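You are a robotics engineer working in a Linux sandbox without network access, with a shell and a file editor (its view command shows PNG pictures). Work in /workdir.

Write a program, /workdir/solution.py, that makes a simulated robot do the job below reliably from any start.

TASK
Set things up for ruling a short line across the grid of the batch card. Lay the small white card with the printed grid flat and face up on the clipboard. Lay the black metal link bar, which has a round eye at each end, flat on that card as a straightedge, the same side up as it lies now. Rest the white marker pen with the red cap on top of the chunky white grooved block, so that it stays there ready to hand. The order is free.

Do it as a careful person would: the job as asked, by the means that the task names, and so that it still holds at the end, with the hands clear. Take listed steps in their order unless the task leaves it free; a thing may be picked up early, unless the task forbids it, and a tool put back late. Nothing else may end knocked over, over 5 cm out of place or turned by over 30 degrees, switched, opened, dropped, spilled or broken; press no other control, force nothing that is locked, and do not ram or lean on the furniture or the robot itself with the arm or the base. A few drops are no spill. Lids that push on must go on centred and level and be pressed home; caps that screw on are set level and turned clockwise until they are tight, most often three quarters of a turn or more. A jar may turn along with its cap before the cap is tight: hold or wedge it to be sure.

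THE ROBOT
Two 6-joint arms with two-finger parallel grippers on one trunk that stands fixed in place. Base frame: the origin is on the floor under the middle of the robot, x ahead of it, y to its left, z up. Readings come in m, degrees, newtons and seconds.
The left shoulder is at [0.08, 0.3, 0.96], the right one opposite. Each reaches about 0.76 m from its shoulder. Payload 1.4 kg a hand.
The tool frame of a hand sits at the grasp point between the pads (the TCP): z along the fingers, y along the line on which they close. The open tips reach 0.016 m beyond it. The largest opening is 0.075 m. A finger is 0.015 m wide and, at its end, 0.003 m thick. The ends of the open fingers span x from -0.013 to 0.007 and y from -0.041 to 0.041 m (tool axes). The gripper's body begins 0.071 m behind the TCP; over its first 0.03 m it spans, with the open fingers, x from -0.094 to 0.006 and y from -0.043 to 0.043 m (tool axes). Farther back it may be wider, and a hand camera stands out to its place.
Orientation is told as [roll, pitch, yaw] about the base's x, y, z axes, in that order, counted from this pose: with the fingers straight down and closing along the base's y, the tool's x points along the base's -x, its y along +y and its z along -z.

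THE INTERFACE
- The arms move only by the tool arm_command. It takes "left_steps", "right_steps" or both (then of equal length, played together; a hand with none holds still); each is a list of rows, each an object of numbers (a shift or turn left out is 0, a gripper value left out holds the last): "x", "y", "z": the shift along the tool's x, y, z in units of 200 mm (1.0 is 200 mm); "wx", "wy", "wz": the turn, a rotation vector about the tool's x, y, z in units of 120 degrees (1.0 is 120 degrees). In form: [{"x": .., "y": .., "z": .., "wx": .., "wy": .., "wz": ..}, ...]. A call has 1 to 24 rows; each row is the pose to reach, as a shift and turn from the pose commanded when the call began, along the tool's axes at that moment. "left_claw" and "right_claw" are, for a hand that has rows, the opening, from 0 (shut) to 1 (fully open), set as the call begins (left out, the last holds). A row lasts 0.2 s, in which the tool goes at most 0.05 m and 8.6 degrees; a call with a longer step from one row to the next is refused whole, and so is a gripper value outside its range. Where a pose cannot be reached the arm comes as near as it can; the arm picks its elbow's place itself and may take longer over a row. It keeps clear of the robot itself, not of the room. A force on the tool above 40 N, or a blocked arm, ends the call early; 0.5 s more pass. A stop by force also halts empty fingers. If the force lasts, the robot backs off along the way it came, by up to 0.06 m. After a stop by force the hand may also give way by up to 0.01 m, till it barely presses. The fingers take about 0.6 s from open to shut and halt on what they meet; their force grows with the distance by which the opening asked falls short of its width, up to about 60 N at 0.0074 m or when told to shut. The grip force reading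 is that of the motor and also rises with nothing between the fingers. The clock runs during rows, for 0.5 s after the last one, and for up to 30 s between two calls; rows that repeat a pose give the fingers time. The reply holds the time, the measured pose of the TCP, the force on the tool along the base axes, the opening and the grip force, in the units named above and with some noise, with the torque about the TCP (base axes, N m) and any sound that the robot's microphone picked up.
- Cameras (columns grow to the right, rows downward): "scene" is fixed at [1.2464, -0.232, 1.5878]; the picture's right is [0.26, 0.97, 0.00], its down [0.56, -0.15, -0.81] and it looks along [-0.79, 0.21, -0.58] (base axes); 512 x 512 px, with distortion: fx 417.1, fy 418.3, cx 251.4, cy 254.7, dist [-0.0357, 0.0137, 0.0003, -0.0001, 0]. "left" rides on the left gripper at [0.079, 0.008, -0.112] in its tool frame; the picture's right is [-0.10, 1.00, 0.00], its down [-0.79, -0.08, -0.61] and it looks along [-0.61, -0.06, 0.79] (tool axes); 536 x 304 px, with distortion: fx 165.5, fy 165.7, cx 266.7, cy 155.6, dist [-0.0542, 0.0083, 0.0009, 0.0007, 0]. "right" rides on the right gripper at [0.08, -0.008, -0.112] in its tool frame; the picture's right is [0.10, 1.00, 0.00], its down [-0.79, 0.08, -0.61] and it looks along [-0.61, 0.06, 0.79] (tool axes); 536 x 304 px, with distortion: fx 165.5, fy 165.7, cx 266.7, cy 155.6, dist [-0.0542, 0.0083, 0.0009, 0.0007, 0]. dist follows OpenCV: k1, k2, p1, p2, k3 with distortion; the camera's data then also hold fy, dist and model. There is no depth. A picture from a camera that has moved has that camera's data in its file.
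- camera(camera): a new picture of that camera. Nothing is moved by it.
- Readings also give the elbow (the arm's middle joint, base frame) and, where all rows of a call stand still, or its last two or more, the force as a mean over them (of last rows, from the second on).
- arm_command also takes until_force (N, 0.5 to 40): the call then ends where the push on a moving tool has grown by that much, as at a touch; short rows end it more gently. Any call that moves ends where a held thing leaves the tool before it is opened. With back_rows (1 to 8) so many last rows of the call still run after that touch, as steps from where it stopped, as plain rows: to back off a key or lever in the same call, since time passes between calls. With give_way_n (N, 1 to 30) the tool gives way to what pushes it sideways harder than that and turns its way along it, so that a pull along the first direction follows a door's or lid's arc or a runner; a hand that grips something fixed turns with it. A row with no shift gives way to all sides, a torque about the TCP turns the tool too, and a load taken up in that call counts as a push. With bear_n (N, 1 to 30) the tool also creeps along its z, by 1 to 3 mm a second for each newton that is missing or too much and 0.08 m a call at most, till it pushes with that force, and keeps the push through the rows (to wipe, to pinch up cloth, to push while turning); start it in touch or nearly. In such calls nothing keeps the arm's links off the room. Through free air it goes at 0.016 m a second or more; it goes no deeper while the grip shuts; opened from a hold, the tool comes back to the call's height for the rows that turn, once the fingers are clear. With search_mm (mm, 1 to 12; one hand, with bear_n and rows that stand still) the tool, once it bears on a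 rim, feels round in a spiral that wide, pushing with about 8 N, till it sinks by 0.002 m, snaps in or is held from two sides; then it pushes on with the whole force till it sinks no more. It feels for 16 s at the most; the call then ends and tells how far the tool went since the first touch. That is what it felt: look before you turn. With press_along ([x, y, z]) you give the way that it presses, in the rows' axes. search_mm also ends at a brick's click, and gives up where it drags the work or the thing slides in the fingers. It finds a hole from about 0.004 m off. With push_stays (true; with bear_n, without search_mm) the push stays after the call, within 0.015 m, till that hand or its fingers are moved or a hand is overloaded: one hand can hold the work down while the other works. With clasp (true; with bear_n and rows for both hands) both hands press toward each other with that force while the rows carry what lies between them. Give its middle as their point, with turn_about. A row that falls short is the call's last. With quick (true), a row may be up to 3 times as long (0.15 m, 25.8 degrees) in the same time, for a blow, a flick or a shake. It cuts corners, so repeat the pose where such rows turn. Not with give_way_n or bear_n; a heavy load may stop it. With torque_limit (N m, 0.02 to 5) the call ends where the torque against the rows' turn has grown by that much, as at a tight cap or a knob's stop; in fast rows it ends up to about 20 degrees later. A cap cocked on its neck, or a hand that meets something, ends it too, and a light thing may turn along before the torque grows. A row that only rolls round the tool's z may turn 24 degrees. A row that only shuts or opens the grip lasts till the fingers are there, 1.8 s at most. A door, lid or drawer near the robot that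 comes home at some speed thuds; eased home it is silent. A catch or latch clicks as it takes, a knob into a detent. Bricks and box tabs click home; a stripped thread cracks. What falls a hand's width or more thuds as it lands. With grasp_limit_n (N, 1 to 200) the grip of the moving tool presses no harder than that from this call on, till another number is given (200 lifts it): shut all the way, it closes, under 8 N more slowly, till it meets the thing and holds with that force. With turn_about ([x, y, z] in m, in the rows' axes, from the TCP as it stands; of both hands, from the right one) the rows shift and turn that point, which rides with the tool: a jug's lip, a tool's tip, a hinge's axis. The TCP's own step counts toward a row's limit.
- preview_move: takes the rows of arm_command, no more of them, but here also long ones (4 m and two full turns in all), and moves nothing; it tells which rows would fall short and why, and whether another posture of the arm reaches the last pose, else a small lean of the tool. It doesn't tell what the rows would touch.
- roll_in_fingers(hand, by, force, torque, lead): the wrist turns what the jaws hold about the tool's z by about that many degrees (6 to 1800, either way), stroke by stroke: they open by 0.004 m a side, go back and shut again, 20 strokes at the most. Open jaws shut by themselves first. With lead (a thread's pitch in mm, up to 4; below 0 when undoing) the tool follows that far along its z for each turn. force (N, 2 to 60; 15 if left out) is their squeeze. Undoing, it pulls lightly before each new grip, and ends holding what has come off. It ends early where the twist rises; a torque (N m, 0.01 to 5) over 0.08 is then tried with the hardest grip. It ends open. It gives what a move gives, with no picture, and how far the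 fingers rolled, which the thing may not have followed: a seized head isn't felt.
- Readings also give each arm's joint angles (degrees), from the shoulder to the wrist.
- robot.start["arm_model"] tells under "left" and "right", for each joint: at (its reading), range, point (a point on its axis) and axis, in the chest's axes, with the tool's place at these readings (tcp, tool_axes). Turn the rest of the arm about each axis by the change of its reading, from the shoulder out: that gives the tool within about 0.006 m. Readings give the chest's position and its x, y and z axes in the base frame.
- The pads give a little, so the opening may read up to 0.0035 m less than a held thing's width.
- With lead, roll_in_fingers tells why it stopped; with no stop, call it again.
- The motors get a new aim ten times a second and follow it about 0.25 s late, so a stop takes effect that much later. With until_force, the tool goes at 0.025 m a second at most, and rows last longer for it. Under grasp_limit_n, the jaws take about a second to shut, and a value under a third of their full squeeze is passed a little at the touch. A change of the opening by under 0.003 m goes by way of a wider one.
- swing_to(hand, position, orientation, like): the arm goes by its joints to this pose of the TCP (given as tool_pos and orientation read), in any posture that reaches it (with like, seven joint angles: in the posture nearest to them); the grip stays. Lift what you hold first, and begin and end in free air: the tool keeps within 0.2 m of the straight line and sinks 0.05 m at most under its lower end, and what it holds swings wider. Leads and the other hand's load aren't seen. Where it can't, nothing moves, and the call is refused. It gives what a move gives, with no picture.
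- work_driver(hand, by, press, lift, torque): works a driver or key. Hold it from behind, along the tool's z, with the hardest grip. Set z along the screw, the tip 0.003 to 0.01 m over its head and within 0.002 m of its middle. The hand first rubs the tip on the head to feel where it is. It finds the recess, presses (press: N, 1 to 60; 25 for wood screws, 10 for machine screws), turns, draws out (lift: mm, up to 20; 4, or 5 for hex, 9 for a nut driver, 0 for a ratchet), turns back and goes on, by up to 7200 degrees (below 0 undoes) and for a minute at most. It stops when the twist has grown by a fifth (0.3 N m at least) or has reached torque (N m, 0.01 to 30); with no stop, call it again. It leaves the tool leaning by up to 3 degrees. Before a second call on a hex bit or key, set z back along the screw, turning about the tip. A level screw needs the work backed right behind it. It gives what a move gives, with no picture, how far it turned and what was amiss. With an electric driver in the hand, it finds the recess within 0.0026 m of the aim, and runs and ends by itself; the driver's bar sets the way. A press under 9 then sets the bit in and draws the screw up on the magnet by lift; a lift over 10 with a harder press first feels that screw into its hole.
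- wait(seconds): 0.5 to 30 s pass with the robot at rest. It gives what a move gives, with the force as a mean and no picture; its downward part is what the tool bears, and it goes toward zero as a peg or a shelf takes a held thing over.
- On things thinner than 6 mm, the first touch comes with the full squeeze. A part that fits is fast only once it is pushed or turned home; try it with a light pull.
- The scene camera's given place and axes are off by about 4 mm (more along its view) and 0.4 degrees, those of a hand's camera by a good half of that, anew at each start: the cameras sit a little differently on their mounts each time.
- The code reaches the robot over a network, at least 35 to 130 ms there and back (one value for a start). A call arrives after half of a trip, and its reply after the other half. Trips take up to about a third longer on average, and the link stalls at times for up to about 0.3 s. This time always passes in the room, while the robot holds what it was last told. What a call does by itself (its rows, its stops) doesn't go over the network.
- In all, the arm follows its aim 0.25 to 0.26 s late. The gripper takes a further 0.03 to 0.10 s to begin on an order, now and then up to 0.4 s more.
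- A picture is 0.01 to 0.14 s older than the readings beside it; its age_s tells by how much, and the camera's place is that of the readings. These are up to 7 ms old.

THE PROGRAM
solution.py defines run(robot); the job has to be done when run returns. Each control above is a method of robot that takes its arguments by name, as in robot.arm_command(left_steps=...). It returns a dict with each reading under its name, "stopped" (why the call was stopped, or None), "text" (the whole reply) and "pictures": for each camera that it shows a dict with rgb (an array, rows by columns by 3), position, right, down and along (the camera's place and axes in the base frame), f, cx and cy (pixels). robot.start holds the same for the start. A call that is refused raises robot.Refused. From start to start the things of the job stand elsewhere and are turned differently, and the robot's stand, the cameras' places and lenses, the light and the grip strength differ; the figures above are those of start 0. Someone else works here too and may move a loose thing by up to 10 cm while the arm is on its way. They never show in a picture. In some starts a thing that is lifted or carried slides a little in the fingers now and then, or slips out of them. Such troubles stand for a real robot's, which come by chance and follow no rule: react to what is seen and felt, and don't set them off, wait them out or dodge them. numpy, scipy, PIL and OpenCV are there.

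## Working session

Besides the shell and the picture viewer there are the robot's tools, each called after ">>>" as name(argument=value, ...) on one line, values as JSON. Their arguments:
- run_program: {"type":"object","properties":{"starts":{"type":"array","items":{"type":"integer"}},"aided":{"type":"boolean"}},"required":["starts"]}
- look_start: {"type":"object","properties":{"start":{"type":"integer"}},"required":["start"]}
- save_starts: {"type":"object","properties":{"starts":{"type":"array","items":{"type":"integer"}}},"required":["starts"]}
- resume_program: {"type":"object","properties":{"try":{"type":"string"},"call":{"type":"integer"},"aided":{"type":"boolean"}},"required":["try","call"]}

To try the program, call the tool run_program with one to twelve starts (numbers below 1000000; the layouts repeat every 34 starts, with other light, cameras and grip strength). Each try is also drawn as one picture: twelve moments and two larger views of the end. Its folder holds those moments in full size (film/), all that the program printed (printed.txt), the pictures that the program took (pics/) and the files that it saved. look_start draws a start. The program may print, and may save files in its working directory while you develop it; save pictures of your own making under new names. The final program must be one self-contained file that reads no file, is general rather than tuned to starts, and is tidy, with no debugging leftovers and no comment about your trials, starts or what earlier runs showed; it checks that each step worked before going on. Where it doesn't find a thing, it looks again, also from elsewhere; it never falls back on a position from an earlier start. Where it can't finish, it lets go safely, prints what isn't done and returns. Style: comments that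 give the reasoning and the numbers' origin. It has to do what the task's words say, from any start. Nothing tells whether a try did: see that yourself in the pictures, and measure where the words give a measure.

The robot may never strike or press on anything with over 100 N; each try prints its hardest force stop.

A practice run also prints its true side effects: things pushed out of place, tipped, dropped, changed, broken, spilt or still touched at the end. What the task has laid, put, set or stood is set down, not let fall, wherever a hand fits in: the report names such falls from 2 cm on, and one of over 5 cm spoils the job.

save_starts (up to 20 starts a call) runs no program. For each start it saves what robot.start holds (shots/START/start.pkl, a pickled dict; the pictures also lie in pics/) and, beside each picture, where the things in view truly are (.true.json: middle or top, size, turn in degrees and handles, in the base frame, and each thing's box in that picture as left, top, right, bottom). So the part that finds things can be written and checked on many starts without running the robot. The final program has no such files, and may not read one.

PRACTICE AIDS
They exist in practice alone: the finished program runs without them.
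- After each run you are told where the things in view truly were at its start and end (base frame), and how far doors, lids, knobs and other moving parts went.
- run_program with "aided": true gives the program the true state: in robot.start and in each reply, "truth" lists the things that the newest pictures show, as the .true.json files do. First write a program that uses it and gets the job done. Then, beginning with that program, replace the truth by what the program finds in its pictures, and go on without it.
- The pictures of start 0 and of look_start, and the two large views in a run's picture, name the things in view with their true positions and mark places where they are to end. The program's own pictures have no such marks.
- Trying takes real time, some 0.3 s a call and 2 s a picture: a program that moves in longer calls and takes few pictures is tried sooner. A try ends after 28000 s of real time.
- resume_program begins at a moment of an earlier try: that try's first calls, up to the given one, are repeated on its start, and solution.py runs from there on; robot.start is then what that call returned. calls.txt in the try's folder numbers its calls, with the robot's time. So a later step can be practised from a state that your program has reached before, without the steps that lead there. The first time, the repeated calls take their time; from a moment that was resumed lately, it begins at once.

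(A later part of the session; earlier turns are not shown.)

```bash
cd /workdir && sed -n 900,1320p solution.py
```

```text
        return len(self.world.loads[self.hand]) > 0

    def reach(self, poses):
        """Reach to spare at these poses in m, below 0 if they cannot be reached, be it by the arm
        as it is or as its controller takes it to be. A degree from a joint's limit counts as 2 mm."""
        angles, spare = joints(self.hand, np.stack([poses, self.world.reading_for(self.hand, poses)]))
        return np.minimum(spare, (JOINT_LIMITS - abs(angles)).min(-1) / 500).min(0)

    def raised(self, pose, by):
        """The pose lifted, and drawn in or tilted forward as far as elbow and wrist need up there."""
        inward, tilt = grid(np.arange(0, 0.16, 0.002), np.arange(0, 31, 2)).T
        ahead, left, up = turn("z", heading_to(self.hand, place(pose)))[:3, :3].T
        poses = moved(pose, np.hstack([by * up - np.outer(inward, ahead), -np.outer(tilt, left)]))
        angles, spare = joints(self.hand, np.stack([poses, self.world.reading_for(self.hand, poses)]))
        spare = np.minimum(spare, (JOINT_LIMITS[3] - angles[..., 3]) / 250).min(0)
        return poses[np.argmax(np.minimum(spare, min(0.006 + by / 5, STEADY_REACH)) - inward / 50 - tilt / 5000)]

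    def play(self, commands, opening=None, **options):
        """Send commanded poses as rows, 24 to a call. False if a call was cut short."""
        if opening is not None:
            options[self.hand + "_claw"] = float(np.clip(opening / FULL_OPENING, 0, 1))
        # A row beyond a joint's range would end the call.
        angles = joints(self.hand, np.array(commands))[0]
        commands = tool_pose(self.hand, angles.clip(1 - JOINT_LIMITS, JOINT_LIMITS - 1))
        for part in np.split(commands, range(24, len(commands), 24)):
            rows = difference(inverse(self.command) @ part, np.eye(4)) / np.repeat([0.2, 120], 3)
            options[self.hand + "_steps"] = [dict(zip(("x", "y", "z", "wx", "wy", "wz"), row)) for row in rows.tolist()]
            reply = self.world.reply = self.world.robot.arm_command(**options)
            if self.holding and (self.width < self.least_width or "left the tool" in reply["text"]):
                self.world.loads[self.hand] = NO_LOAD
            if reply["stopped"] or "out of reach" in reply["text"]:
                # The reply tells where a stop leaves the command: at the tool, or beside it on the way.
                way = fine_way([self.command, *part])
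                at_tool = "the measured one" in reply["text"]
                self.command = self.reading if at_tool else way[apart(way, self.reading).argmin()]
                return False
            self.command = part[-1]
        return True

    def follow(self, commands, step, **options):
        """Through these commanded poses at up to step metres a row, starting and ending gently."""
        way = fine_way([self.command, *commands])
        changes, angles = difference(way[1:], way[:-1]), joints(self.hand, way)[0]
        # Near full stretch a few mm are many degrees at the elbow, and what the joints are off
        # from their readings changes fast. The hand strays by centimetres if that is hurried.
        offsets = joints(self.hand, self.world.true_pose(self.hand, way))[0] - angles
        needs = [norm(changes[:, :3], axis=1) / step, norm(changes[:, 3:], axis=1) / min(8.0, 500 * step),
                 abs(np.diff(angles[:, 2])) / 8, abs(np.diff(offsets, axis=0)).max(1) / 0.8]
        rows = np.cumsum(np.max(needs, 0) + 1e-9)
        count = int(rows[-1]) + 1
        speeds = np.convolve(np.ones(count), np.ones(min(count, 5)))         # the arm sways once in five rows
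        reached = np.interp(np.cumsum(speeds) / speeds.sum() * rows[-1], np.r_[0, rows], np.arange(len(way)))
        index = np.minimum(reached.astype(int), len(changes) - 1)
        return self.play(moved(way[index], changes[index] * (reached - index)[:, None]), **options)

    def move(self, *poses, step=0.03, **options):
        """Through these poses on straight lines; friction leaves the hand up to a centimetre off."""
        return self.follow(self.world.reading_for(self.hand, np.array(poses)), step, **options)

    def nudge(self, *poses, step=0.01, **options):
        """Like move, but keeps the lead that the command has over the hand, so it ends closer."""
        lead = np.clip(difference(self.command, self.reading), *np.outer([-1, 1], np.repeat([0.025, 7], 3)))
        return self.follow(moved(self.world.reading_for(self.hand, np.array(poses)), lead), step, **options)

    def settle(self, pose, height_within=0.008):
        """Close in on a pose. Friction leaves a dead band of 8 mm in height but of only 2 mm
        across, so the height is left alone unless it matters."""
        for _ in range(4):
            miss = difference(pose, self.pose)
            miss[2] *= abs(miss[2]) > height_within
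            miss[3:] *= norm(miss[3:]) > 1.5
            if norm(miss) < 0.002:
                break
            self.nudge(moved(self.pose, miss))

    def grip(self, opening, **options):
        self.world.loads[self.hand] = NO_LOAD
        return self.play([self.command] * 4, opening, **options)

    def take(self, load, widths, force):
        """Shut the fingers. They hold the load if they come to rest between these two widths."""
        if self.grip(0, grasp_limit_n=force) and widths[0] < self.width < widths[1]:
            self.world.loads[self.hand], self.least_width = load, widths[0]
        return self.holding

    def travel(self, goal, but=(), **options):
        """Up, across and down, everywhere as low as leaves 2.5 cm of room, as one carries what may
        be dropped. The way across is straight in the joints, so all of it can be reached."""
        world, boxes = self.world, self.world.obstacles(but)
        points = np.vstack([finger_points(self.width), finger_points(options.get("opening", self.width)),
                            world.loads[self.hand]])
        heights = BENCH_TOP + np.arange(0.04, 0.18, 0.015)
        ends = np.array([[self.raised(pose, max(0, height - place(pose)[2])) for height in heights]
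                         for pose in (self.pose, goal)])
        angles = joints(self.hand, world.reading_for(self.hand, ends))[0]
        ways = world.true_pose(self.hand, tool_pose(self.hand, np.linspace(*angles, 24)))     # one for each height
        room = np.minimum(clearance(ways, points, boxes), clearance(ways, HAND_BALLS[:, :3], boxes, HAND_BALLS[:, 3]))
        needed = heights[np.argmax(np.minimum(room, 0.025) - heights / 100, 1)]
        # Ramps at 45 degrees lead up to and down from each obstacle, with a step to spare.
        along = np.r_[0, np.cumsum(apart(ways[1:, 0], ways[:-1, 0]))]
        ramps = (maximum_filter(needed, 3) - abs(along - along[:, None])).max(1)
        levels = np.interp(ramps, heights, range(len(heights)))
        below, above = (ways[range(len(ways)), rounded(levels).astype(int)] for rounded in (np.floor, np.ceil))
        return self.move(*moved(below, difference(above, below) * (levels % 1)[:, None]), goal, step=0.04, **options)

    def touch_down(self, pose, deepest=0.04):
        """Lower the hand to this pose and on, till the command is past the dead band and the hand
        sinks no more. At 0.5 N a mm that presses with about 3 N, less than the force readings
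        could show. Returns how far above the pose the hand came to rest."""
        lead = difference(self.command, self.reading) * (1, 1, 0, 0, 0, 0)
        self.follow([moved(self.world.reading_for(self.hand, pose), lead)], 0.008)
        for _ in range(9):
            before = self.pose
            if difference(pose, before)[2] > deepest:
                break
            miss = np.clip(difference(pose, before), -0.003, 0.003)
            self.follow([shift(miss[0] / 2, miss[1] / 2, -0.005) @ self.command], 0.01)
            if difference(before, self.pose)[2] < 0.0015 and difference(self.reading, self.command)[2] > 0.012:
                break
        return difference(self.pose, pose)[2]

    def put_down(self):
        """Set down whatever is still held, right where it is."""
        if self.holding:
            for _ in range(5):
                if self.touch_down(self.pose) > -0.02:
                    break
            self.grip(self.width + 0.02)

    def ease_off(self):
        """Take the push off whatever the hand rests on, without moving it."""
        self.follow([self.reading], 0.01)


# ------------------------------------------------------------------------------------------
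# Looking round
# ------------------------------------------------------------------------------------------


class NotDone(Exception):
    """A part of the job cannot be finished."""


def corners(name, inset=0.0):
    x, y = np.subtract(HALF_SIZE[name], inset)
    return grid([-x, x], [-y, y], 0)


def hand_room(world, poses, width, but=()):
    """How clear the hand is of everything; the fingertips may touch the bench's top."""
    boxes = world.obstacles(but)
    return np.minimum(clearance(poses, finger_points(width), boxes[1:]),
                      clearance(poses, HAND_BALLS[:, :3], boxes, HAND_BALLS[:, 3]))


def look_at(arm, point, roll=0.0, radius=0.075, lowest=1.0):
    """Take a picture from the pose that shows a circle round a point largest."""
    x, y, z, tilt = grid(np.arange(-0.24, 0.09, 0.02), np.arange(-0.16, 0.17, 0.02),
                         np.arange(lowest, 1.1, 0.03), np.arange(5, 51, 5)).T
    poses = shift(point[0] + x, point[1] + y, z) @ pointing(heading_to(arm.hand, point), tilt, roll)
    poses = poses[arm.reach(poses) > STEADY_REACH]
    poses = poses[hand_room(arm.world, poses, FULL_OPENING) > 0.025]
    if len(poses):
        cameras = poses @ arm.world.mounts[arm.hand]
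        seen = apply(inverse(cameras), point + np.array(arc(0, radius, 0)))
        across, down = (np.degrees(np.arctan2(seen[..., i], seen[..., 2])) for i in (0, 1))
        # The picture begins 42 degrees above its middle, and the fingers at the middle.
        outside = np.maximum(np.maximum(abs(across) - 48, abs(down + 19) - 20), 0).max(-1)
        rays = place(cameras) - point
        arm.travel(poses[np.argmax(np.log(rays[:, 2] / norm(rays, axis=1)**2) - outside / 10)], opening=FULL_OPENING)
    return arm.world.look(arm.hand)


def find(arm, name, doubt=0.0):
    """Record a thing from a fresh, close picture, and return that. It is sought where it was
    last, then with the scene camera, then all along the arm's half of the bench."""
    world = arm.world
    spot = partial(world.spot, name=name, any_form=True, doubt=doubt)

    def look(pose, roll=0.0):
        if name in world.SLOTS:                  # a wider view, from a height that clears the block wherever it is
            return look_at(arm, place(pose) + (0, 0, 0.04), roll, 0.13, 1.03)
        return look_at(arm, place(pose), roll)

    def close_views():
        if name in world.things:
            yield look(world.things[name])
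        if spot(world.look("scene"), within=None):
            yield look(world.things[name])
        if name in world.things:
            yield from (look(world.things[name], roll) for roll in (90, -90))
        for view in other_views():
            if spot(view, within=None):
                yield from (look(world.things[name], roll) for roll in (0, 90, -90))
        # Glare can spoil every fit a little. What has not been handled cannot have left the bench.
        shortfall, pose = min(world.near_misses, key=lambda miss: miss[0], default=(1, None))
        if shortfall < 0.06 and name not in world.handled:
            world.note(name, pose, trust=0.1)
            yield from (look(pose, roll) for roll in (0, 90, -90))

    def other_views():
        arm.travel(parked(arm))
        yield world.look("scene")
        for x, y in grid([0.1, 0.2], {"left": [-0.07, -0.22, -0.4], "right": [-0.73, -0.55, -0.4]}[arm.hand]):
            yield look(world.things["bench"] @ shift(x, y))

    world.near_misses.clear()
    for view in close_views():
        if spot(view):
            return view
    raise NotDone(f"the {name} cannot be found")


def confirm(world, view, name):
    """Check that a thing is still there, in this picture or else with the scene camera. The hand
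    often hides it, so it counts as moved away only if it shows very clearly elsewhere."""
    return world.spot(view, name, 0.03) or world.spot(world.look("scene"), name, doubt=DOUBT)


def bench_fit(view):
    """The robot stands square to the bench, with the corner somewhere ahead of its left arm."""
    return view.search(SHAPES["bench"], lambda x, y, yaw: lying(x, y, BENCH_TOP, yaw),
                       (0.35, 0.2, 0), (0.7, 0.62, 0), view.clear)


def survey(left, right):
    """Find the bench and what lies on it. The scene camera stands anywhere in the room, so an
    arm may be in its way: it looks again once the arms are parked, and then the hands look."""
    world = left.world
    views = [world.look("scene")]
    for arm in (left, right):                    # the hands begin below the bench's top
        arm.move(shift(z=0.1) @ arm.pose, parked(arm))
    views.append(world.look("scene"))
    score, bench = max(map(bench_fit, views), key=lambda fit: fit[0])
    if score >= GOOD_FIT["bench"]:
        world.note("bench", bench)
    else:
        score, bench = max((bench_fit(world.look(hand)) for hand in ARM_FOOT), key=lambda fit: fit[0])
        if score < GOOD_FIT["bench"]:
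            raise NotDone("the bench cannot be found")
        world.note("bench", bench, error=0.04)   # the hands are still some degrees off
    for name in ("block", "clipboard"):
        if not any(world.spot(view, name) for view in views):
            find(left, name)
    withdraw(left)
    view = world.look("scene")
    for name in ("card", "link", "marker"):
        world.spot(view, name)


def calibrate(arm):
    """Pictures with the wrist rolled both ways tell the joints' offsets apart."""
    point = place(arm.world.things["bench"] @ shift(0.07, {"left": -0.2, "right": -0.62}[arm.hand]))
    for roll in (0, 80, -80):
        look_at(arm, point, roll)
    arm.calibrated = True


def bring_over(arm, name, landing, support=None):
    """Carry the held thing to 3 cm above landing(), and follow its support if that has been moved."""
    world = arm.world
    for _ in range(3):
        aim = landing()
        stop = arm.raised(aim, 0.03)
        if support == "card":                    # up to 4 cm to one side, or the load would hide the heading
            aside = np.linspace(0, 0.04, 5)
            stops = np.array([arm.raised(shift(*-by * world.things["card"][:3, 1]) @ aim, 0.03) for by in aside])
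            stop = stops[np.argmax(np.minimum(hand_room(world, stops, arm.width, [name]), 0.015) + aside / 20)]
        arrived = arm.travel(stop, [name])
        if not arm.holding:
            break
        view = world.look(arm.hand)
        if support:
            confirm(world, view, support)
        if arrived and apart(landing(), aim) < 0.025:
            break
    return arm.holding


def note_fall(arm, name, grip):
    """A thing that has slipped out is first sought right under the hand."""
    pose = arm.pose @ inverse(grip)
    arm.world.note(name, arm.world.resting(name, *grid(*place(pose)[:2], yaw_of(pose)).T)[0], trust=0)


def parked(arm):
    """In front of its shoulder, short of the bench, where the other arm never comes."""
    return shift(0.3, ARM_FOOT[arm.hand][1] * 1.1, 1.01) @ pointing(0, 15)


def withdraw(arm):
    """Clear the bench, with nothing in the hand."""
    arm.put_down()
    if apart(arm.pose, parked(arm)) > 0.04:
        arm.travel(parked(arm))


# ------------------------------------------------------------------------------------------
# The card. It is wider than the fingers open and too thin to pinch off the bench, so it is
# slid out over the front edge with a fingertip and taken by the part that overhangs.
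# ------------------------------------------------------------------------------------------

CARD_FACE = grid(np.linspace(-1, 1, 64), np.linspace(-1, 1, 39), 0) * (*HALF_SIZE["card"], 0)    # 2 mm apart
CARD_THICKNESS = 0.0015
TIP = (0.003, 0.0, 0.016)            # the middle of the shut fingertips, in tool axes
PINCH_OPENING = 0.055                # keeps the lower finger above the rim's lower edge
STAND_OFF = 0.04                     # from the pinch, to clear the overhang on the way down
# The (swerve from the arm's heading, tilt, roll) in which a fingertip can draw a thing along.
# From 45 degrees of tilt on it rides on its smooth back edge instead of its pad, unless the
# hand is rolled sideways. Pressing adds up to 6 degrees.
PRESSES = np.vstack([grid(range(-40, 41, 20), range(15, 36, 5), 0),
                     grid(range(-40, 41, 20), range(20, 56, 5), [-85, 85])])


def with_tip_at(point, orientation):
    return shift(*np.moveaxis(point, -1, 0)) @ orientation @ shift(*np.negative(TIP))


def depth_on_card(world, tips, way=(0, 0)):
    """How far inside the card's rim these fingertips are once they have drawn it by this shift:
    they creep ahead on it by about a third of the way."""
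    return (HALF_SIZE["card"] - abs(world.local("card", tips + np.append(way, 0) / 3)[:, :2])).min(1)


def plan_press(arm, way, support_edge):
    """The pose in which the shut fingers best press on the card to draw it by this shift."""
    world, card = arm.world, arm.world.things["card"]
    x, y, index = grid(np.linspace(-0.05, 0.05, 11), np.linspace(-0.025, 0.025, 7), range(len(PRESSES))).T
    swerve, tilt, roll = PRESSES[index.astype(int)].T
    spots = place(card @ shift(x, y, CARD_THICKNESS))
    poses = with_tip_at(spots, pointing(heading_to(arm.hand, place(card)) + swerve, tilt, roll))
    stroke = np.stack([poses, shift(*way) @ poses])
    merit = (np.minimum(spots[:, 0] + min(1.4 * way[0], 0) - support_edge, 0.045)
             + np.minimum(depth_on_card(world, spots), depth_on_card(world, spots, way)).clip(max=0.025) / 2
             + 5 * np.minimum(arm.reach(stroke).min(0), STEADY_REACH)
             + 3 * np.minimum(hand_room(world, stroke, 0).min(0), 0.012)
             - (tilt + abs(swerve) + abs(roll)) / 1e4)
    return poses[merit.argmax()]


def slide_card(arm, way_to_go, support_edge):
    """Press on the card and draw it along, watching it. way_to_go(world) gives the shift still
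    needed. The finger stays 2 cm behind x = support_edge, or the card would tip over that edge."""
    world = arm.world
    card, way = world.things["card"], way_to_go(world)
    press = plan_press(arm, way, support_edge)
    arm.travel(arm.raised(press, 0.03), opening=0.002)
    seen = world.spot(world.look(arm.hand), "card")
    drift = difference(world.things["card"], card)
    if not seen or norm(drift[:2]) > 0.015:
        return
    arm.touch_down(shift(*drift[:2]) @ press)
    for _ in range(7):
        way, tip = way_to_go(world), apply(arm.pose, [TIP])
        way *= min(1, 0.045 / (norm(way) + 1e-9))
        if norm(way) < 0.003 or tip[0, 0] + way[0] < support_edge + 0.02 or depth_on_card(world, tip, way) < 0.002:
            break
        arm.follow([shift(*way) @ arm.command], 0.008)
        if not world.spot(world.look(arm.hand), "card", 0.06):
            break
    arm.ease_off()
    arm.move(arm.raised(arm.pose, 0.04), step=0.015)


def way_to_overhang(world):
    """The shift that leaves the card sticking out between the red tag and the fixture: by 22 mm
    when it lies along the edge, which keeps its middle 16 mm inside, and by up to 28 mm otherwise."""
    card = inverse(world.things["bench"]) @ world.things["card"]
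    x, y, _ = place(card)
    extent = x - apply(card, corners("card"))[:, 0].min()
    return np.array([max(extent - 0.028, 0.016) - x, np.clip(y, -0.76, -0.7) - y])


def card_goal(world, yaw):
    """Where the card should lie when turned so: on the clipboard's near side, for a lead crosses
    its far side, and as far left as the clip allows, for the left arm has to reach it."""
    board = world.things["clipboard"]
    board = lying(*place(board)[:2], PAPER_TOP, wrap(yaw_of(board), 180))
    extent = apply(turn("z", yaw - yaw_of(board)), corners("card")).max(-2)
    x = np.maximum(extent[..., 0] - 0.106, -0.055)
    return board @ lying(x, 0.095 - extent[..., 1], 0, yaw - yaw_of(board))


def letting_go(tip, heading, roll):
    """The hand stood up steeply and 3 cm open, with the lower fingertip just above this point."""
    orientation = pointing(heading, 42, roll)
    return with_tip_at(tip + (0, 0, 0.004), orientation) @ shift(y=0.015 * np.sign(orientation[..., 2, 1]))


def plan_pinch(arm):
    """The pinch and the turn in the air that best line the card up with the left arm, which can
    lay the link only roughly pointing away from its shoulder. Returns pose, heading, roll, turn."""
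    world = arm.world
    card = world.things["card"]
    face = apply(card, CARD_FACE)
    middle = np.average(face, 0, np.maximum(-world.local("bench", face)[:, 0], 0))       # of the overhang
    front = middle[0] - world.local("bench", [middle])[0, 0]
    rim = face[abs(face[:, 1] - middle[1]) < 0.002, 0].min()
    spot = np.array([min(front - 0.003, rim + 0.024), middle[1], BENCH_TOP])
    heading, tilt, roll, turned = grid(range(-35, 36, 5), range(62, 83, 4), [-90, 90], range(-60, 141, 5)).T
    pinches = with_tip_at(spot + (0, 0, 0.005), pointing(heading, tilt, roll))
    goals = card_goal(world, yaw_of(card) + turned)
    tips = place(goals @ inverse(card) @ shift(*spot))
    skew = wrap(yaw_of(goals) - heading_to("left", place(card_goal(world, -30.0))), 180)
    cost = (skew / 12)**2 + (heading / 18)**2 + ((82 - tilt) / 15)**2
    for poses, width in ((pinches, PINCH_OPENING), (shift(-STAND_OFF) @ pinches, PINCH_OPENING),
                         (with_tip_at(tips + (0, 0, 0.04), pointing(heading + turned, 64, roll)), 0),
                         (shift(z=0.01) @ letting_go(tips, heading + turned, roll), 0)):
        cost += lack(arm.reach(poses), 0.01, 0.003) + lack(hand_room(world, poses, width), 0.015, 0.004)
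    best = cost.argmin()
    return pinches[best], heading[best], roll[best], turned[best]


def pinch_card(arm, pinch, level):
    """Take the overhang, one finger above and one below. Returns the tool's pose in the card's
    frame, in which it has the level orientation, or None if the fingers have missed."""
    world = arm.world
    before = shift(-STAND_OFF) @ pinch
    arm.grip(0, grasp_limit_n=200)
    empty = arm.width                            # the card adds little more than a millimetre to this
    arm.travel(shift(z=0.06) @ before, opening=PINCH_OPENING)
```

```bash
cd /workdir && sed -n 1320,1725p solution.py
```

```text
    arm.travel(shift(z=0.06) @ before, opening=PINCH_OPENING)
    world.look(arm.hand)
    arm.move(before)
    world.look(arm.hand)
    arm.settle(before, 0.004)
    if not arm.nudge(pinch) or difference(arm.command, arm.reading)[0] > 0.005:
        arm.move(shift(-0.008) @ arm.pose)       # the lower finger has met the bench's rim
    grip = inverse(world.things["card"]) @ with_tip_at(np.append(apply(arm.pose, [TIP])[0, :2], BENCH_TOP), level)
    if not arm.take(apply(inverse(grip), corners("card")), (empty + 0.0005, empty + 0.008), 200):
        arm.grip(PINCH_OPENING)
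        arm.move(before, shift(z=0.06) @ before, step=0.015)
        return None
    # In over the bench at once, so that the card cannot fall to the floor.
    arm.move(shift(0.01, 0, 0.04) @ pinch, shift(0.05, 0, 0.065) @ pinch, step=0.015)
    return grip


def carry_card(arm):
    """Take the card from the bench's edge to the clipboard."""
    world = arm.world
    pinch, heading, roll, turned = plan_pinch(arm)
    grip = pinch_card(arm, pinch, pointing(heading, 90, roll))
    if not arm.holding:
        return
    heading, yaw = heading + turned, yaw_of(world.things["card"]) + turned
    length, ahead = world.loads[arm.hand][:, 2].max() - TIP[2], turn("z", heading)[:3, 0]

    def landing():
        """The far edge lands first, with the card as flat as the hand's body allows."""
        slopes = np.arange(18.0, 36, 2)
        rise = np.outer(1 - np.cos(np.radians(slopes)), ahead) + np.outer(np.sin(np.radians(slopes)), (0, 0, 1))
        tips = apply(card_goal(world, yaw) @ grip, [TIP]) + length * rise
        poses = with_tip_at(tips, pointing(heading, 90 - slopes, roll))
        return poses[np.argmax(np.minimum(hand_room(world, poses, 0), 0.018) + np.minimum(arm.reach(poses), 0.005))]

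    if bring_over(arm, "card", landing, "clipboard"):
        arm.nudge(landing())
        arm.settle(landing(), 0.003)
    if not arm.holding or norm(place(arm.pose - landing())) > 0.025:     # slipped out, or the way is blocked
        arm.put_down()
        return note_fall(arm, "card", grip)
    # The near edge rides down on the lower finger, which is then stood up steeply and drawn
    # away: on a shallow slope the pad's friction would take the card along.
    world.note("card", card_goal(world, yaw))
    steep = letting_go(apply(world.things["card"] @ grip, [TIP])[0], heading, roll)
    arm.grip(0.012)
    arm.nudge(steep, step=0.006, opening=0.03)
    arm.nudge(shift(*-0.04 * ahead[:2], 0.008) @ steep)
    arm.move(arm.raised(arm.pose, 0.05))


def way_to_goal(world):
    return place(card_goal(world, yaw_of(world.things["card"])) - world.things["card"])[:2]


def card_on_clipboard(world):
    """Whether the card lies on it by 15 mm at least, and whether wholly and clear of the clip, and so flat."""
    face = world.local("clipboard", apply(world.things["card"], CARD_FACE))
    past_rim = (abs(face[:, :2]) - HALF_SIZE["clipboard"]).max(1)
    return past_rim.min() < -0.015, past_rim.max() < 0 and clearance(np.eye(4), face, [(np.eye(4), *CLIP)]) > 0


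def lay_card(arm):
    """Each round looks where the card is and does the next thing, which also mends any mishap."""
    world, corrections = arm.world, 0
    for _ in range(20):
        confirm(world, find(arm, "card"), "clipboard")
        partly, wholly = card_on_clipboard(world)
        # Near its goal it is handiest for the left arm, but that is not worth more than two tries.
        if wholly and (corrections > 1 or (abs(way_to_goal(world)) < (0.02, 0.025)).all()):
            return
        if partly:
            slide_card(arm, way_to_goal, place(world.things["clipboard"])[0] - HALF_SIZE["clipboard"][0])
            corrections += 1
        elif way_to_overhang(world)[0] < -0.005 or abs(way_to_overhang(world)[1]) > 0.02:
            slide_card(arm, way_to_overhang, place(world.things["bench"])[0])
        else:
            carry_card(arm)
    raise NotDone("it cannot be got to lie flat there")

# ------------------------------------------------------------------------------------------
# Link and marker. They lie near the end of the left arm's reach, where the hand has to be
# tilted forward and can turn but little, so the grip is chosen to suit both ends of the way.
# ------------------------------------------------------------------------------------------

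# Where a thing can be held: (place along it, width there, greatest skew of the fingers, cost).
# Near its centre of mass is best. The link's round eyes can be gripped askew, to draw it nearer.
EYE_HOLDS = [(-0.0485, 0.022, 30, 12), (0.043, 0.032, 45, 12)]
SHANK_HOLDS = [(-0.004, 0.0187, 0, 1.5), (-0.018, 0.0173, 0, 4)]
EDGE_HOLDS = [(x, 0.014, 0, cost) for x, _, _, cost in SHANK_HOLDS + EYE_HOLDS[:1]]
HOLDS = {"link": [(0.006, 0.02, 0, 0)] + SHANK_HOLDS + EYE_HOLDS, "link, bush down": SHANK_HOLDS + EYE_HOLDS,
         "link, bush left": EDGE_HOLDS, "link, bush right": EDGE_HOLDS,
         "marker": [(x / 1000, 0.018, 0, (x / 22)**2) for x in (-52, -40, -25, -12, 0, 8, 33, 43, 54)]}
# A link that lies wrong is let go rolled by so many degrees, past its balance (about 32 degrees
# on edge, 40 upside down), so that it tips a quarter turn toward the right side up.
TIPPING = {"link, bush left": [50], "link, bush right": [-50], "link, bush down": [-56, 56]}
CENTRE_OF_MASS = 0.008                           # toward the big eye or the cap
BUSH = (0.031, -0.012, 0), (0.055, 0.012, 0.026)         # it sits loose in the link, so it is not pressed on
MIDDLE_HEIGHT = {"link": 0.007, "marker": 0.009}
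EASY_LEAN = {"link": 8, "marker": 14}            # a round barrel minds a sideways lean less
SUPPORT = {"card": "clipboard", "link": "card", "marker": "block"}
CHEAP_ENOUGH, HOPELESS = 9, 200


def grips(name, form):
    """Tool poses in the thing's frame with the lower fingertip on the bench; widths; costs."""
    along, width, cost, skew, end, tilt, lean = np.vstack([
        grid(x, width, cost, np.arange(-skew, skew + 1, 15), [0, 180], np.arange(-15, 52, 3), np.arange(-45, 46, 5))
        for x, width, skew, cost in HOLDS[form]]).T
    leaned = lying(along, 0, MIDDLE_HEIGHT[name], end + skew) @ turn("x", lean)
    poses = leaned @ pointing(0, tilt) @ shift(0, 0, -0.007)
    tips = apply(poses, [(0.007, 0, 0.016), (-0.005, 0, 0.016)])
    lowest = tips[..., 2].min(1) - abs(poses[:, 2, 1]) * (width / 2 + 0.003)
    poses[:, :3, 3] -= leaned[:, :3, 2] * (lowest / leaned[:, 2, 2])[:, None]
    if name == "link":                           # the upper finger has to meet the lower half of its flank
        cost += lack(MIDDLE_HEIGHT[name], width * abs(poses[:, 2, 1]), 0.0005)
    return poses, width, cost + (lean / EASY_LEAN[name])**2 + (skew / 30)**2 + ((tilt - 28) / 35)**2


def awkwardness(arm, poses, widths, but):
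    """A cost for hand poses that are nearly out of reach or close to something."""
    reach, room = arm.reach(poses), np.full(poses.shape[:-2], -1.0)
    widths = np.broadcast_to(widths, room.shape)
    for width in np.unique(widths):
        chosen = (widths == width) & (reach > 0.001)
        room[chosen] = hand_room(arm.world, poses[chosen], width, but)
    # The hand's place is known to about 4 mm, so less room than that is a likely touch.
    return lack(reach, STEADY_REACH, 0.008) + lack(room, 0.012, 0.004) + lack(room, 0.004, 0.0012)


def final_places(world, name):
    """Poses in which the thing may end, and their costs."""
    if world.forms[name] in TIPPING:             # round the card there is room for the hand to lean
        x, skew, roll = grid([-0.02, 0, 0.02], np.arange(0, 360, 15), TIPPING[world.forms[name]]).T
        return (world.things["card"] @ lying(x, 0, 0.009, skew) @ turn("x", roll),
                (wrap(skew, 180) / 60)**2 + (x / 0.02)**2)
    if name == "link":                           # along the card; up to 24 degrees off it still lies wholly on it
        x, skew, end = grid([-0.006, 0, 0.006], np.arange(-42, 43, 6), [0, 180]).T
        return world.things["card"] @ lying(x, 0, CARD_THICKNESS, skew + end), (skew / 12)**2 + (x / 0.004)**2
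    x, end = grid(np.arange(-0.04, 0.041, 0.01), [0, 180]).T         # along the block's low lane
    return world.things["block"] @ lying(x, -0.02, BLOCK_TOP - BENCH_TOP, end), (x / 0.035)**2


def handy_places(world, name):
    """Free places on the bench at which the thing can be gripped anew, and their costs."""
    x, y, skew, end = grid(np.arange(0.075, 0.24, 0.03), np.arange(-0.13, -0.04, 0.02), range(-60, 61, 20), [0, 180]).T
    poses = world.things["bench"] @ lying(x, y, 0, skew + end)
    outline = grid(np.linspace(-1, 1, 9), [-1, 1], 0) * (*HALF_SIZE[name], 0)
    room = clearance(poses, outline, world.obstacles([name])[1:])
    cost = (lack(0.62, place(poses)[:, 0], 0.02) + ((y + 0.07) / 0.03)**2 + lack(room, 0.04, 0.01)
            + norm(place(poses - world.things[name]), axis=1) / 0.1)
    keep = np.flatnonzero(room > 0.008)
    keep = keep[np.argsort(cost[keep])[:84]]     # the six best spots, in all their turns
    return poses[keep], cost[keep] + (skew[keep] / 12)**2


def rated_places(arm, name, places, poses, widths):
    """The places, and the cost of laying the thing there with each of these grips."""
    goals, costs = places(arm.world, name)
    but = [name, SUPPORT[name]] if places is final_places else [name]
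    return goals, (costs + awkwardness(arm, goals[:, None] @ poses, widths + 0.01, but).T).T


def plan_move(arm, name, places):
    """The cheapest (cost, grip, width) that takes the thing from where it lies to one of the places."""
    poses, widths, costs = grips(name, arm.world.forms[name])
    costs = costs + awkwardness(arm, arm.world.things[name] @ poses, widths + 0.018, [name])
    costs += sum(3 * (abs(place(poses)[:, 0] - along) < 0.007) for along in arm.misses)
    keep = np.argsort(costs)[:500]
    poses, widths = poses[keep], widths[keep]
    costs = costs[keep] + rated_places(arm, name, places, poses, widths)[1].min(0, initial=1e9)
    return costs.min(), poses[costs.argmin()], widths[costs.argmin()]


def plan_drag(arm, name):
    """A (press, shift) with which a fingertip draws the thing to where it is much easier to
    grip, or None. This takes less reach than a grip, and hardly any room beside the thing."""
    world, thing = arm.world, arm.world.things[name]
    poses, widths, costs = grips(name, world.forms[name])
    poses, widths, costs = (values[costs < 25] for values in (poses, widths, costs))
    orientations = pointing(heading_to(arm.hand, place(thing)) + PRESSES[:, 0], *PRESSES[:, 1:].T)
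    flat = world.forms[name] == "link"

    def grip_cost(pose):
        return (costs + awkwardness(arm, pose @ poses, widths + 0.018, [name])).min()

    least, best = min(grip_cost(thing) - 6, HOPELESS), None
    for lever, course, length in grid([0.005, 0.053], range(75, 286, 15), [0.04, 0.09]):
        # Drawn so far from its centre of mass, a rod with a sliding radius of 4 cm trails like a cart.
        along, askew = CENTRE_OF_MASS - lever, np.radians(wrap(yaw_of(thing) - course - 180))
        ahead, gone = turn("z", course)[:3, 0], np.linspace(0, length, 6)
        swing = 2 * np.arctan(np.tan(askew / 2) * np.exp(-gone * lever / (lever**2 + 0.04**2))) - askew
        stroke = shift(*np.outer(ahead, gone))
        track = stroke @ thing @ shift(along) @ turn("z", np.degrees(swing)) @ shift(-along)
        free = clearance(track[2:], body(name), world.obstacles([name])[1:]).min() > 0
        # The finger presses on a flat top, a little behind the middle line since it creeps ahead.
        # What has no flat top can only be pushed broadside on, from behind its ridge.
        if not (world.inset(track[-1]) > 0.04 and free and (flat or abs(np.sin(askew)) > 0.7)):
            continue
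        presses = with_tip_at(place(thing @ shift(along, 0, 0.014)) - ahead * (0.005 if flat else 0.009), orientations)
        cost = awkwardness(arm, stroke[:, None] @ presses, 0, [name]).max(0) + abs(PRESSES).sum(1) / 100
        cost += grip_cost(track[-1]) + flat * lack(clearance(presses, finger_points(0), [(thing, *BUSH)]), 0.01, 0.001)
        if cost.min() < least:
            least, best = cost.min(), (presses[cost.argmin()], stroke[-1])
    return best


def choose_move(arm, name, detours):
    """The (cost, places, grip, width) for the next move: straight to where the thing belongs, or by
    way of a handier place on the bench. Each detour made before promises less from another."""
    (cost, grip, width), places = plan_move(arm, name, final_places), final_places
    if cost > CHEAP_ENOUGH * 6**detours:
        nearer = plan_move(arm, name, handy_places)
        if nearer[0] < cost - 3:
            (cost, grip, width), places = nearer, handy_places
    return cost, places, grip, width


def still_there(arm, name, insist):
    """Look at the thing from just above it. False if it has been moved meanwhile."""
    world, thing = arm.world, arm.world.things[name]
    # Glare can hide the thing from just this angle; if it keeps turning up here, the fingers will tell.
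    seen = any(world.spot(world.look(camera), name) for camera in (arm.hand, "scene"))
    change = apart(world.things[name], thing)
    # A small change is noise, and the mean of two looks has less. So is a larger one that keeps coming.
    share = 0.5 if change < 0.008 or insist and 0.018 < change < 0.035 else 1.0
    if world.surplus < 0:                        # at so flat an angle a weak fit tells little about the place
        share = 0.25
    world.things[name] = moved(thing, share * difference(world.things[name], thing))
    return (seen or insist) and share * change < 0.018


def drag(arm, name, press, stroke, insist):
    world, thing = arm.world, arm.world.things[name]
    arm.travel(arm.raised(press, 0.035), opening=0.002)
    if not still_there(arm, name, insist):
        return
    press = shift(*place(world.things[name] @ inverse(thing) @ press - press)) @ press
    arm.settle(arm.raised(press, 0.02))
    if arm.touch_down(press, 0.01) < 0.01:       # else the hand stands on something higher
        arm.follow([stroke @ arm.command], 0.008)
        world.note(name, stroke @ thing, trust=0)
    arm.ease_off()
    arm.move(arm.raised(arm.pose, 0.04), step=0.015)


def pick_up(arm, name, grip, width, insist):
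    """Grip the thing and lift it. False if it has to be sought anew."""
    world = arm.world

    def opened(by):
        """The pose that keeps the lower finger of a leaning hand on the bench."""
        return shift(z=abs(grip[2, 1]) * by / 2) @ world.things[name] @ grip

    play = max((0.036, 0.028, 0.022, 0.018), key=lambda by: min(hand_room(world, opened(by), width + by, [name]), 0.01))
    hover = arm.raised(opened(play), 0.04)
    arm.travel(hover, opening=width + play)
    if not still_there(arm, name, insist):
        return False
    world.handled.add(name)
    world.trust[name] = 0
    arm.misses.append(place(grip)[0])            # till it has held
    arm.settle(arm.raised(opened(play), 0.025))
    deepest = 0.04 if world.lies_low(name) else 0               # beside a thing that lies higher there may be no floor
    if arm.touch_down(opened(play), deepest) > 0.01:             # a finger stands on something
        arm.move(hover)
        return False
    if abs(grip[2, 1]) > 0.2:
        arm.grip(width + 0.006)
        arm.touch_down(opened(0.006), deepest)
    if world.forms[name] in TIPPING:             # the fingertips must not end up under it
        arm.settle(shift(z=0.009) @ arm.pose, 0.003)
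    # Some ten times the weight, and more where that has a lever to turn the thing in the fingers.
    force = 12 + 400 * abs(apply(grip, [(0, 0, 0.007)])[0, 0])
    take = partial(arm.take, apply(inverse(grip), body(name)), (0.009, width + 0.009))
    if not take(force):                          # fingertips that press on the bench may stick there
        arm.ease_off()
        take(1.5 * force)
    if arm.holding:
        arm.misses.clear()
    else:
        arm.grip(arm.width + 0.012)
    arm.move(hover, step=0.012)
    return arm.holding


def set_down(arm, name, grip, places):
    """Carry the thing to the best of the places, lower it till it rests, and let go.
    False if it slips out before."""
    world, width = arm.world, arm.width

    def landing():
        """Should its support have been moved out of reach, the thing goes back on the bench."""
        goals, costs = rated_places(arm, name, places, grip, width)
        if costs.min(initial=1e9) > HOPELESS:
            return world.things[name] @ grip
        return goals[costs.argmin()] @ grip

    if bring_over(arm, name, landing, SUPPORT[name] if places is final_places else None):
        goal = landing()
        arm.move(arm.raised(goal, 0.03), step=0.015)
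        arm.settle(arm.raised(goal, 0.015))
        if arm.holding:
            arm.touch_down(goal)
            arm.ease_off()
            world.note(name, goal @ inverse(grip))
    laid = arm.holding
    if not laid:
        note_fall(arm, name, grip)
    arm.grip(width + 0.013)
    # The lower finger of a leaning hand lies under the thing's flank, so the hand leaves along
    # its fingers, and level where the thing has to tip over after them.
    side = arm.pose[:3, 1]
    way = (0, 0, 1) - side * side[2]
    if laid and world.forms[name] in TIPPING and places is final_places:
        way *= (2, 2, 0.3)
    away = shift(*0.025 * way) @ arm.pose
    arm.nudge(arm.raised(away, 0), arm.raised(away, 0.025))
    return laid


def in_place(world, name):
    if name == "link":                           # both eyes rest on the card
        eyes = world.local("card", apply(world.things["link"], [(-0.0485, 0, 0), (0.043, 0, 0)]))
        return (abs(eyes[:, :2]) < HALF_SIZE["card"]).all() and world.forms["link"] == "link"
    ends = world.local("block", apply(world.things["marker"], [(-0.04, 0, 0), (0.04, 0, 0)]))
    return (abs(ends[:, :2]) < HALF_SIZE["block"]).all() and ends[0, 2] > 0.03


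def lay_rod(arm, name):
    """As with the card, each round begins with a look at where the thing really is. One that has
    slipped is set down anew even if it has fallen into its place."""
    world, laid, detours = arm.world, True, 0
    arm.misses.clear()
    find(arm, SUPPORT[name], DOUBT)              # what lies on it may hide it; that is no sign that it has moved
    for rounds in range(14):
        view = find(arm, name)
        if laid and in_place(world, name):
            if not confirm(world, view, SUPPORT[name]):
                find(arm, SUPPORT[name], DOUBT)
            if in_place(world, name):
                return
        for other in HEIGHT.keys() - world.handled - {name}:     # it may have been put in the way
            world.spot(view, other, doubt=DOUBT)
        cost, places, grip, width = choose_move(arm, name, detours)
        easier = cost > CHEAP_ENOUGH and world.lies_low(name) and plan_drag(arm, name)
        if easier:
            drag(arm, name, *easier, insist=rounds > 1)
        elif cost > HOPELESS:
            raise NotDone("it lies where the hand cannot get at it")
        elif pick_up(arm, name, grip, width, insist=rounds > 1):
            laid = set_down(arm, name, grip, places)
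            detours = detours + 1 if laid and places is handy_places else 0
    raise NotDone("it cannot be got to stay there")


# ------------------------------------------------------------------------------------------
# The whole job
# ------------------------------------------------------------------------------------------


def effort(arm, name):
    """The easier of link and marker goes first, and so makes room for the other. The link has
    a head start, since it is carried over the marker's place."""
    if name not in arm.world.things:
        return HOPELESS
    return plan_move(arm, name, final_places)[0] - 4 * (name == "link")


def attempt(arm, name):
    """Do one part of the job. Returns what keeps it from being done, or None."""
    try:
        if not arm.calibrated:
            calibrate(arm)
        if name == "card":
            lay_card(arm)
        else:
            lay_rod(arm, name)
    except (NotDone, arm.world.robot.Refused) as trouble:
        withdraw(arm)
        return trouble


def run(robot):
    world = World(robot)
    left, right = Arm(world, "left"), Arm(world, "right")
    try:
        survey(left, right)
    except (NotDone, robot.Refused) as trouble:
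        withdraw(left)
        print(f"NOT DONE: card, link and marker are all where they were: {trouble}.")
        return
    troubles = {"card": attempt(right, "card")}
    withdraw(right)
    if troubles["card"]:
        rods, troubles["link"] = ["marker"], "the card is not in its place"
    else:
        rods = sorted(("link", "marker"), key=partial(effort, left))
    for name in rods + rods[:-1]:                # the first is checked once more at the end
        troubles[name] = attempt(left, name)
    withdraw(left)
    if not troubles["card"] and not all(card_on_clipboard(world)):
        troubles["card"] = "it has been pushed onto the clip or over the rim"
    for name, trouble in troubles.items():
        print(f"NOT DONE: the {name} is not on the {SUPPORT[name]}: {trouble}." if trouble else
              f"The {name} is on the {SUPPORT[name]}.")
```

```bash
cd /workdir && cat ov.py; cat fin.sh; cat sm.sh; ls runs/056_start2005/pics | grep png | tr '\n' ' '
```

```text
# ov.py run:call[:name] ... : pictures with the registered landmarks (green), finds (yellow) and truth (magenta)
import os
from harness import *
exec(source('abcd'))
from u import save,tile
ims=[]; C={}; K=float(os.environ.get('K',1))
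for a in sys.argv[1:]:
    r,cs=a.split(':'); L=C.setdefault(r,pickle.load(open(f'runs/{r}/log.pkl','rb')))
    for c in cs.split(','):
        n,k,rep=L[int(c)]; p=rep['pictures'][k['camera']]; v=View(p); im=cv2.resize(np.asarray(p['rgb']),None,fx=K,fy=K,interpolation=cv2.INTER_CUBIC)
        def dr(name,pose,col):
            for q in v.outline(SHAPES[name].edges,inverse(k['pose'])@pose)[0]: cv2.circle(im,tuple(np.int32((q+.5)*K).tolist()),1,col,-1)
        if not os.environ.get('RAW'):
            for m in('bench','clipboard','block'):
                if m in k['things']: dr(m,k['things'][m],(0,255,0))
            for m,sc,P in k['finds']: dr(m,P,(255,255,0))
        if k['camera']!='scene': im=np.ascontiguousarray(im[::-1,::-1])
        else: im=cv2.resize(im[int(200*K):int(440*K),:int(460*K)],(int(536*K),int(304*K)))
        cv2.putText(im,f'{r}:{c}',(3,14),0,.5,(255,255,0),1); ims.append(im)
save('v/a.png',tile(ims,int(os.environ.get('W',3))))
#!/bin/bash
# fin.sh NNN : one line per start
for d in runs/$1_*; do echo "$(basename $d): $(grep -E '^(pick |The |NOT|Noth|Trace|press|pinch)|TEST DROP|left the tool|exp/drag n|rod/drag n|stopped' $d/out.txt | sed -E 's/.*TEST DROP.*/DROP/; s/.*left the tool.*/SLIP/; s/^ *\[([0-9]+)\].*stopped.*/STOP\1/; s/^ *\[([0-9]+)\].*drag n.*/drag\1/; s/^press.*/p/; s/^pinch.*/P/; s/^pick //; s/link, bush //; s/ (f|h)(inal|andy)_places.*/\1/; s/\.[0-9]//; s/The (.).* is on the.*/\1+/; s/^marker /m/; s/^link /l/' | tr '\n' ' ' | cut -c1-330)"; done
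#!/bin/bash
# sm.sh rundir from to [pattern]: compact log
awk -v a=${2:-0} -v b=${3:-9999} '{ if (match($0,/^  \[[0-9]+\]/)) n=substr($0,4,RLENGTH-4)+0; if (n>=a && n<=b) print (match($0,/^  \[/)?"":n" ") $0 }' runs/$1/out.txt | grep -E "${4:-.}" | sed -E 's/ +/ /g; s/\[ /[/g; s/ \]/]/g; s/([0-9])\.[0-9]?([] ])/\1\2/g; s/lay_(rod|card)\///; s/(fit [0-9.]+) .*/\1/; s/ tilt 0 z [0-9.]+//' | cut -c1-220
000_left.png 000_right.png 000_scene.png 001_scene.png 005_scene.png 006_scene.png 010_right.png 014_right.png 019_right.png 023_right.png 027_right.png 034_right.png 038_right.png 041_right.png 048_right.png 054_right.png 057_right.png 067_right.png 077_right.png 082_left.png 086_left.png 091_left.png 095_left.png 098_left.png 102_left.png 120_left.png 132_left.png 133_scene.png 136_left.png 137_scene.png 146_left.png 147_scene.png 160_left.png 161_scene.png 164_left.png 167_left.png 171_left.png 172_scene.png 175_left.png 179_left.png 195_left.png 208_left.png 211_left.png 225_left.png 238_left.png 239_scene.png 242_left.png 243_scene.png 246_left.png 249_left.png 250_scene.png 253_left.png 256_left.png 261_left.png 264_left.png 265_scene.png 268_left.png 269_scene.png 272_left.png 276_left.png 
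```

```bash
cd /workdir && cat > pv.py <<'E'
# pv.py run cam from to : contact sheet of a run's saved pictures
import sys,glob,os,cv2,numpy as np
run,cam=sys.argv[1:3]; a,b=(int(x) for x in (sys.argv[3:5] or (0,999)))
W=int(os.environ.get('W',5)); K=float(os.environ.get('K',0.85))
ims=[]
for f in sorted(glob.glob(f'runs/{run}/pics/*_{cam}.png')):
    n=int(os.path.basename(f)[:3])
    if a<=n<=b:
        im=cv2.imread(f)
        im=im[::-1,::-1][60:,100:436] if cam!='scene' else im[150:400,200:460]
        im=cv2.resize(np.ascontiguousarray(im),None,fx=K,fy=K,interpolation=cv2.INTER_AREA if K<1 else cv2.INTER_CUBIC)
        cv2.putText(im,str(n),(3,14),0,.5,(0,255,255),1); ims.append(im)
while len(ims)%W: ims.append(0*ims[0])
cv2.imwrite(sys.argv[5] if len(sys.argv)>5 else 'v/a.png',np.vstack([np.hstack(ims[i:i+W]) for i in range(0,len(ims),W)]))
E
python pv.py 056_start2005 left 95 999
```

```text
(no output)
```

View /workdir/v/a.png

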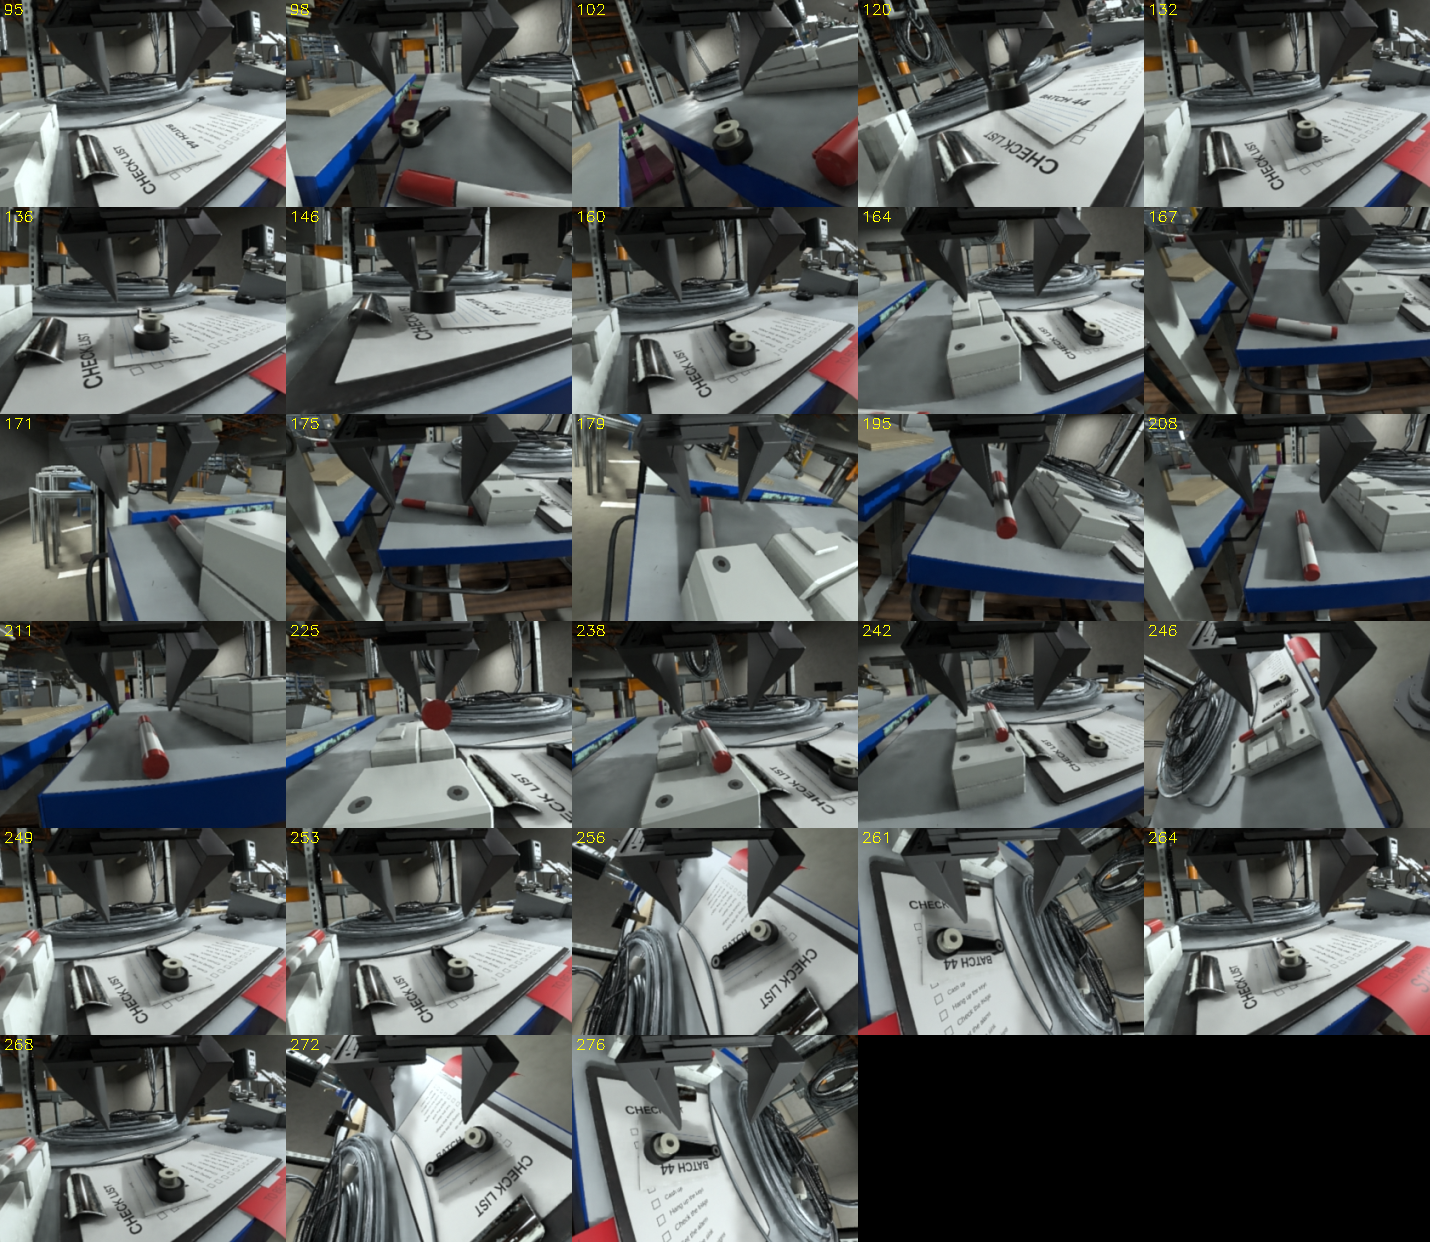

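```bash
cd /workdir && for s in 2000 2001 2006 2011; do echo $s: $(ls runs/056_start$s/pics | grep png | sed 's/_left.png/L/; s/_right.png/R/; s/_scene.png/S/' | tr '\n' ' '); done; K=0.7 W=6 python pv.py 056_start2001 left 80 999 v/a.png; K=0.7 W=6 python pv.py 056_start2006 left 80 999 v/b.png; K=0.7 W=6 python pv.py 056_start2000 left 80 999 v/c.png; K=1.3 W=3 python pv.py 056_start2011 left 80 125 v/d.png
```

```text
2000: 000L 000R 000S 001S 005S 006S 010R 014R 019R 023R 027R 034R 038R 041R 048R 053R 056R 064R 065S 076R 081L 085L 090L 094L 097L 101L 112L 125L 128L 129S 131S 134L 138L 141L 158L 170L 171S 174L 175S 178L 183L 186L 187S 190L 193L 198L 201L 202S
2001: 000L 000R 000S 001S 005S 006S 010R 014R 019R 023R 027R 034R 038R 041R 048R 053R 056R 064R 076R 081L 085L 090L 094L 097L 101L 117L 121L 136L 140L 155L 159L 171L 184L 188L 199L 202L 206L 209L 220L 232L 233S 236L 239L
2006: 000L 000R 000S 001S 005S 006S 010R 014R 019R 023R 027R 035R 039R 042R 049R 054R 058R 066R 067S 078R 084L 087L 092L 096L 100L 103L 119L 123L 134L 147L 150L 164L 165S 177L 180L 184L 187L 198L 210L 213L 216L 217S 220L
2011: 000L 000R 000S 001S 005S 006S 010R 014R 019R 023R 027R 034R 038R 044R 050R 053R 061R 073R 074S 079L 083L 088L 092L 096L 099L 111L 124L 128L 131L 134L 146L 147S 159L 160S 163L 166L
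```

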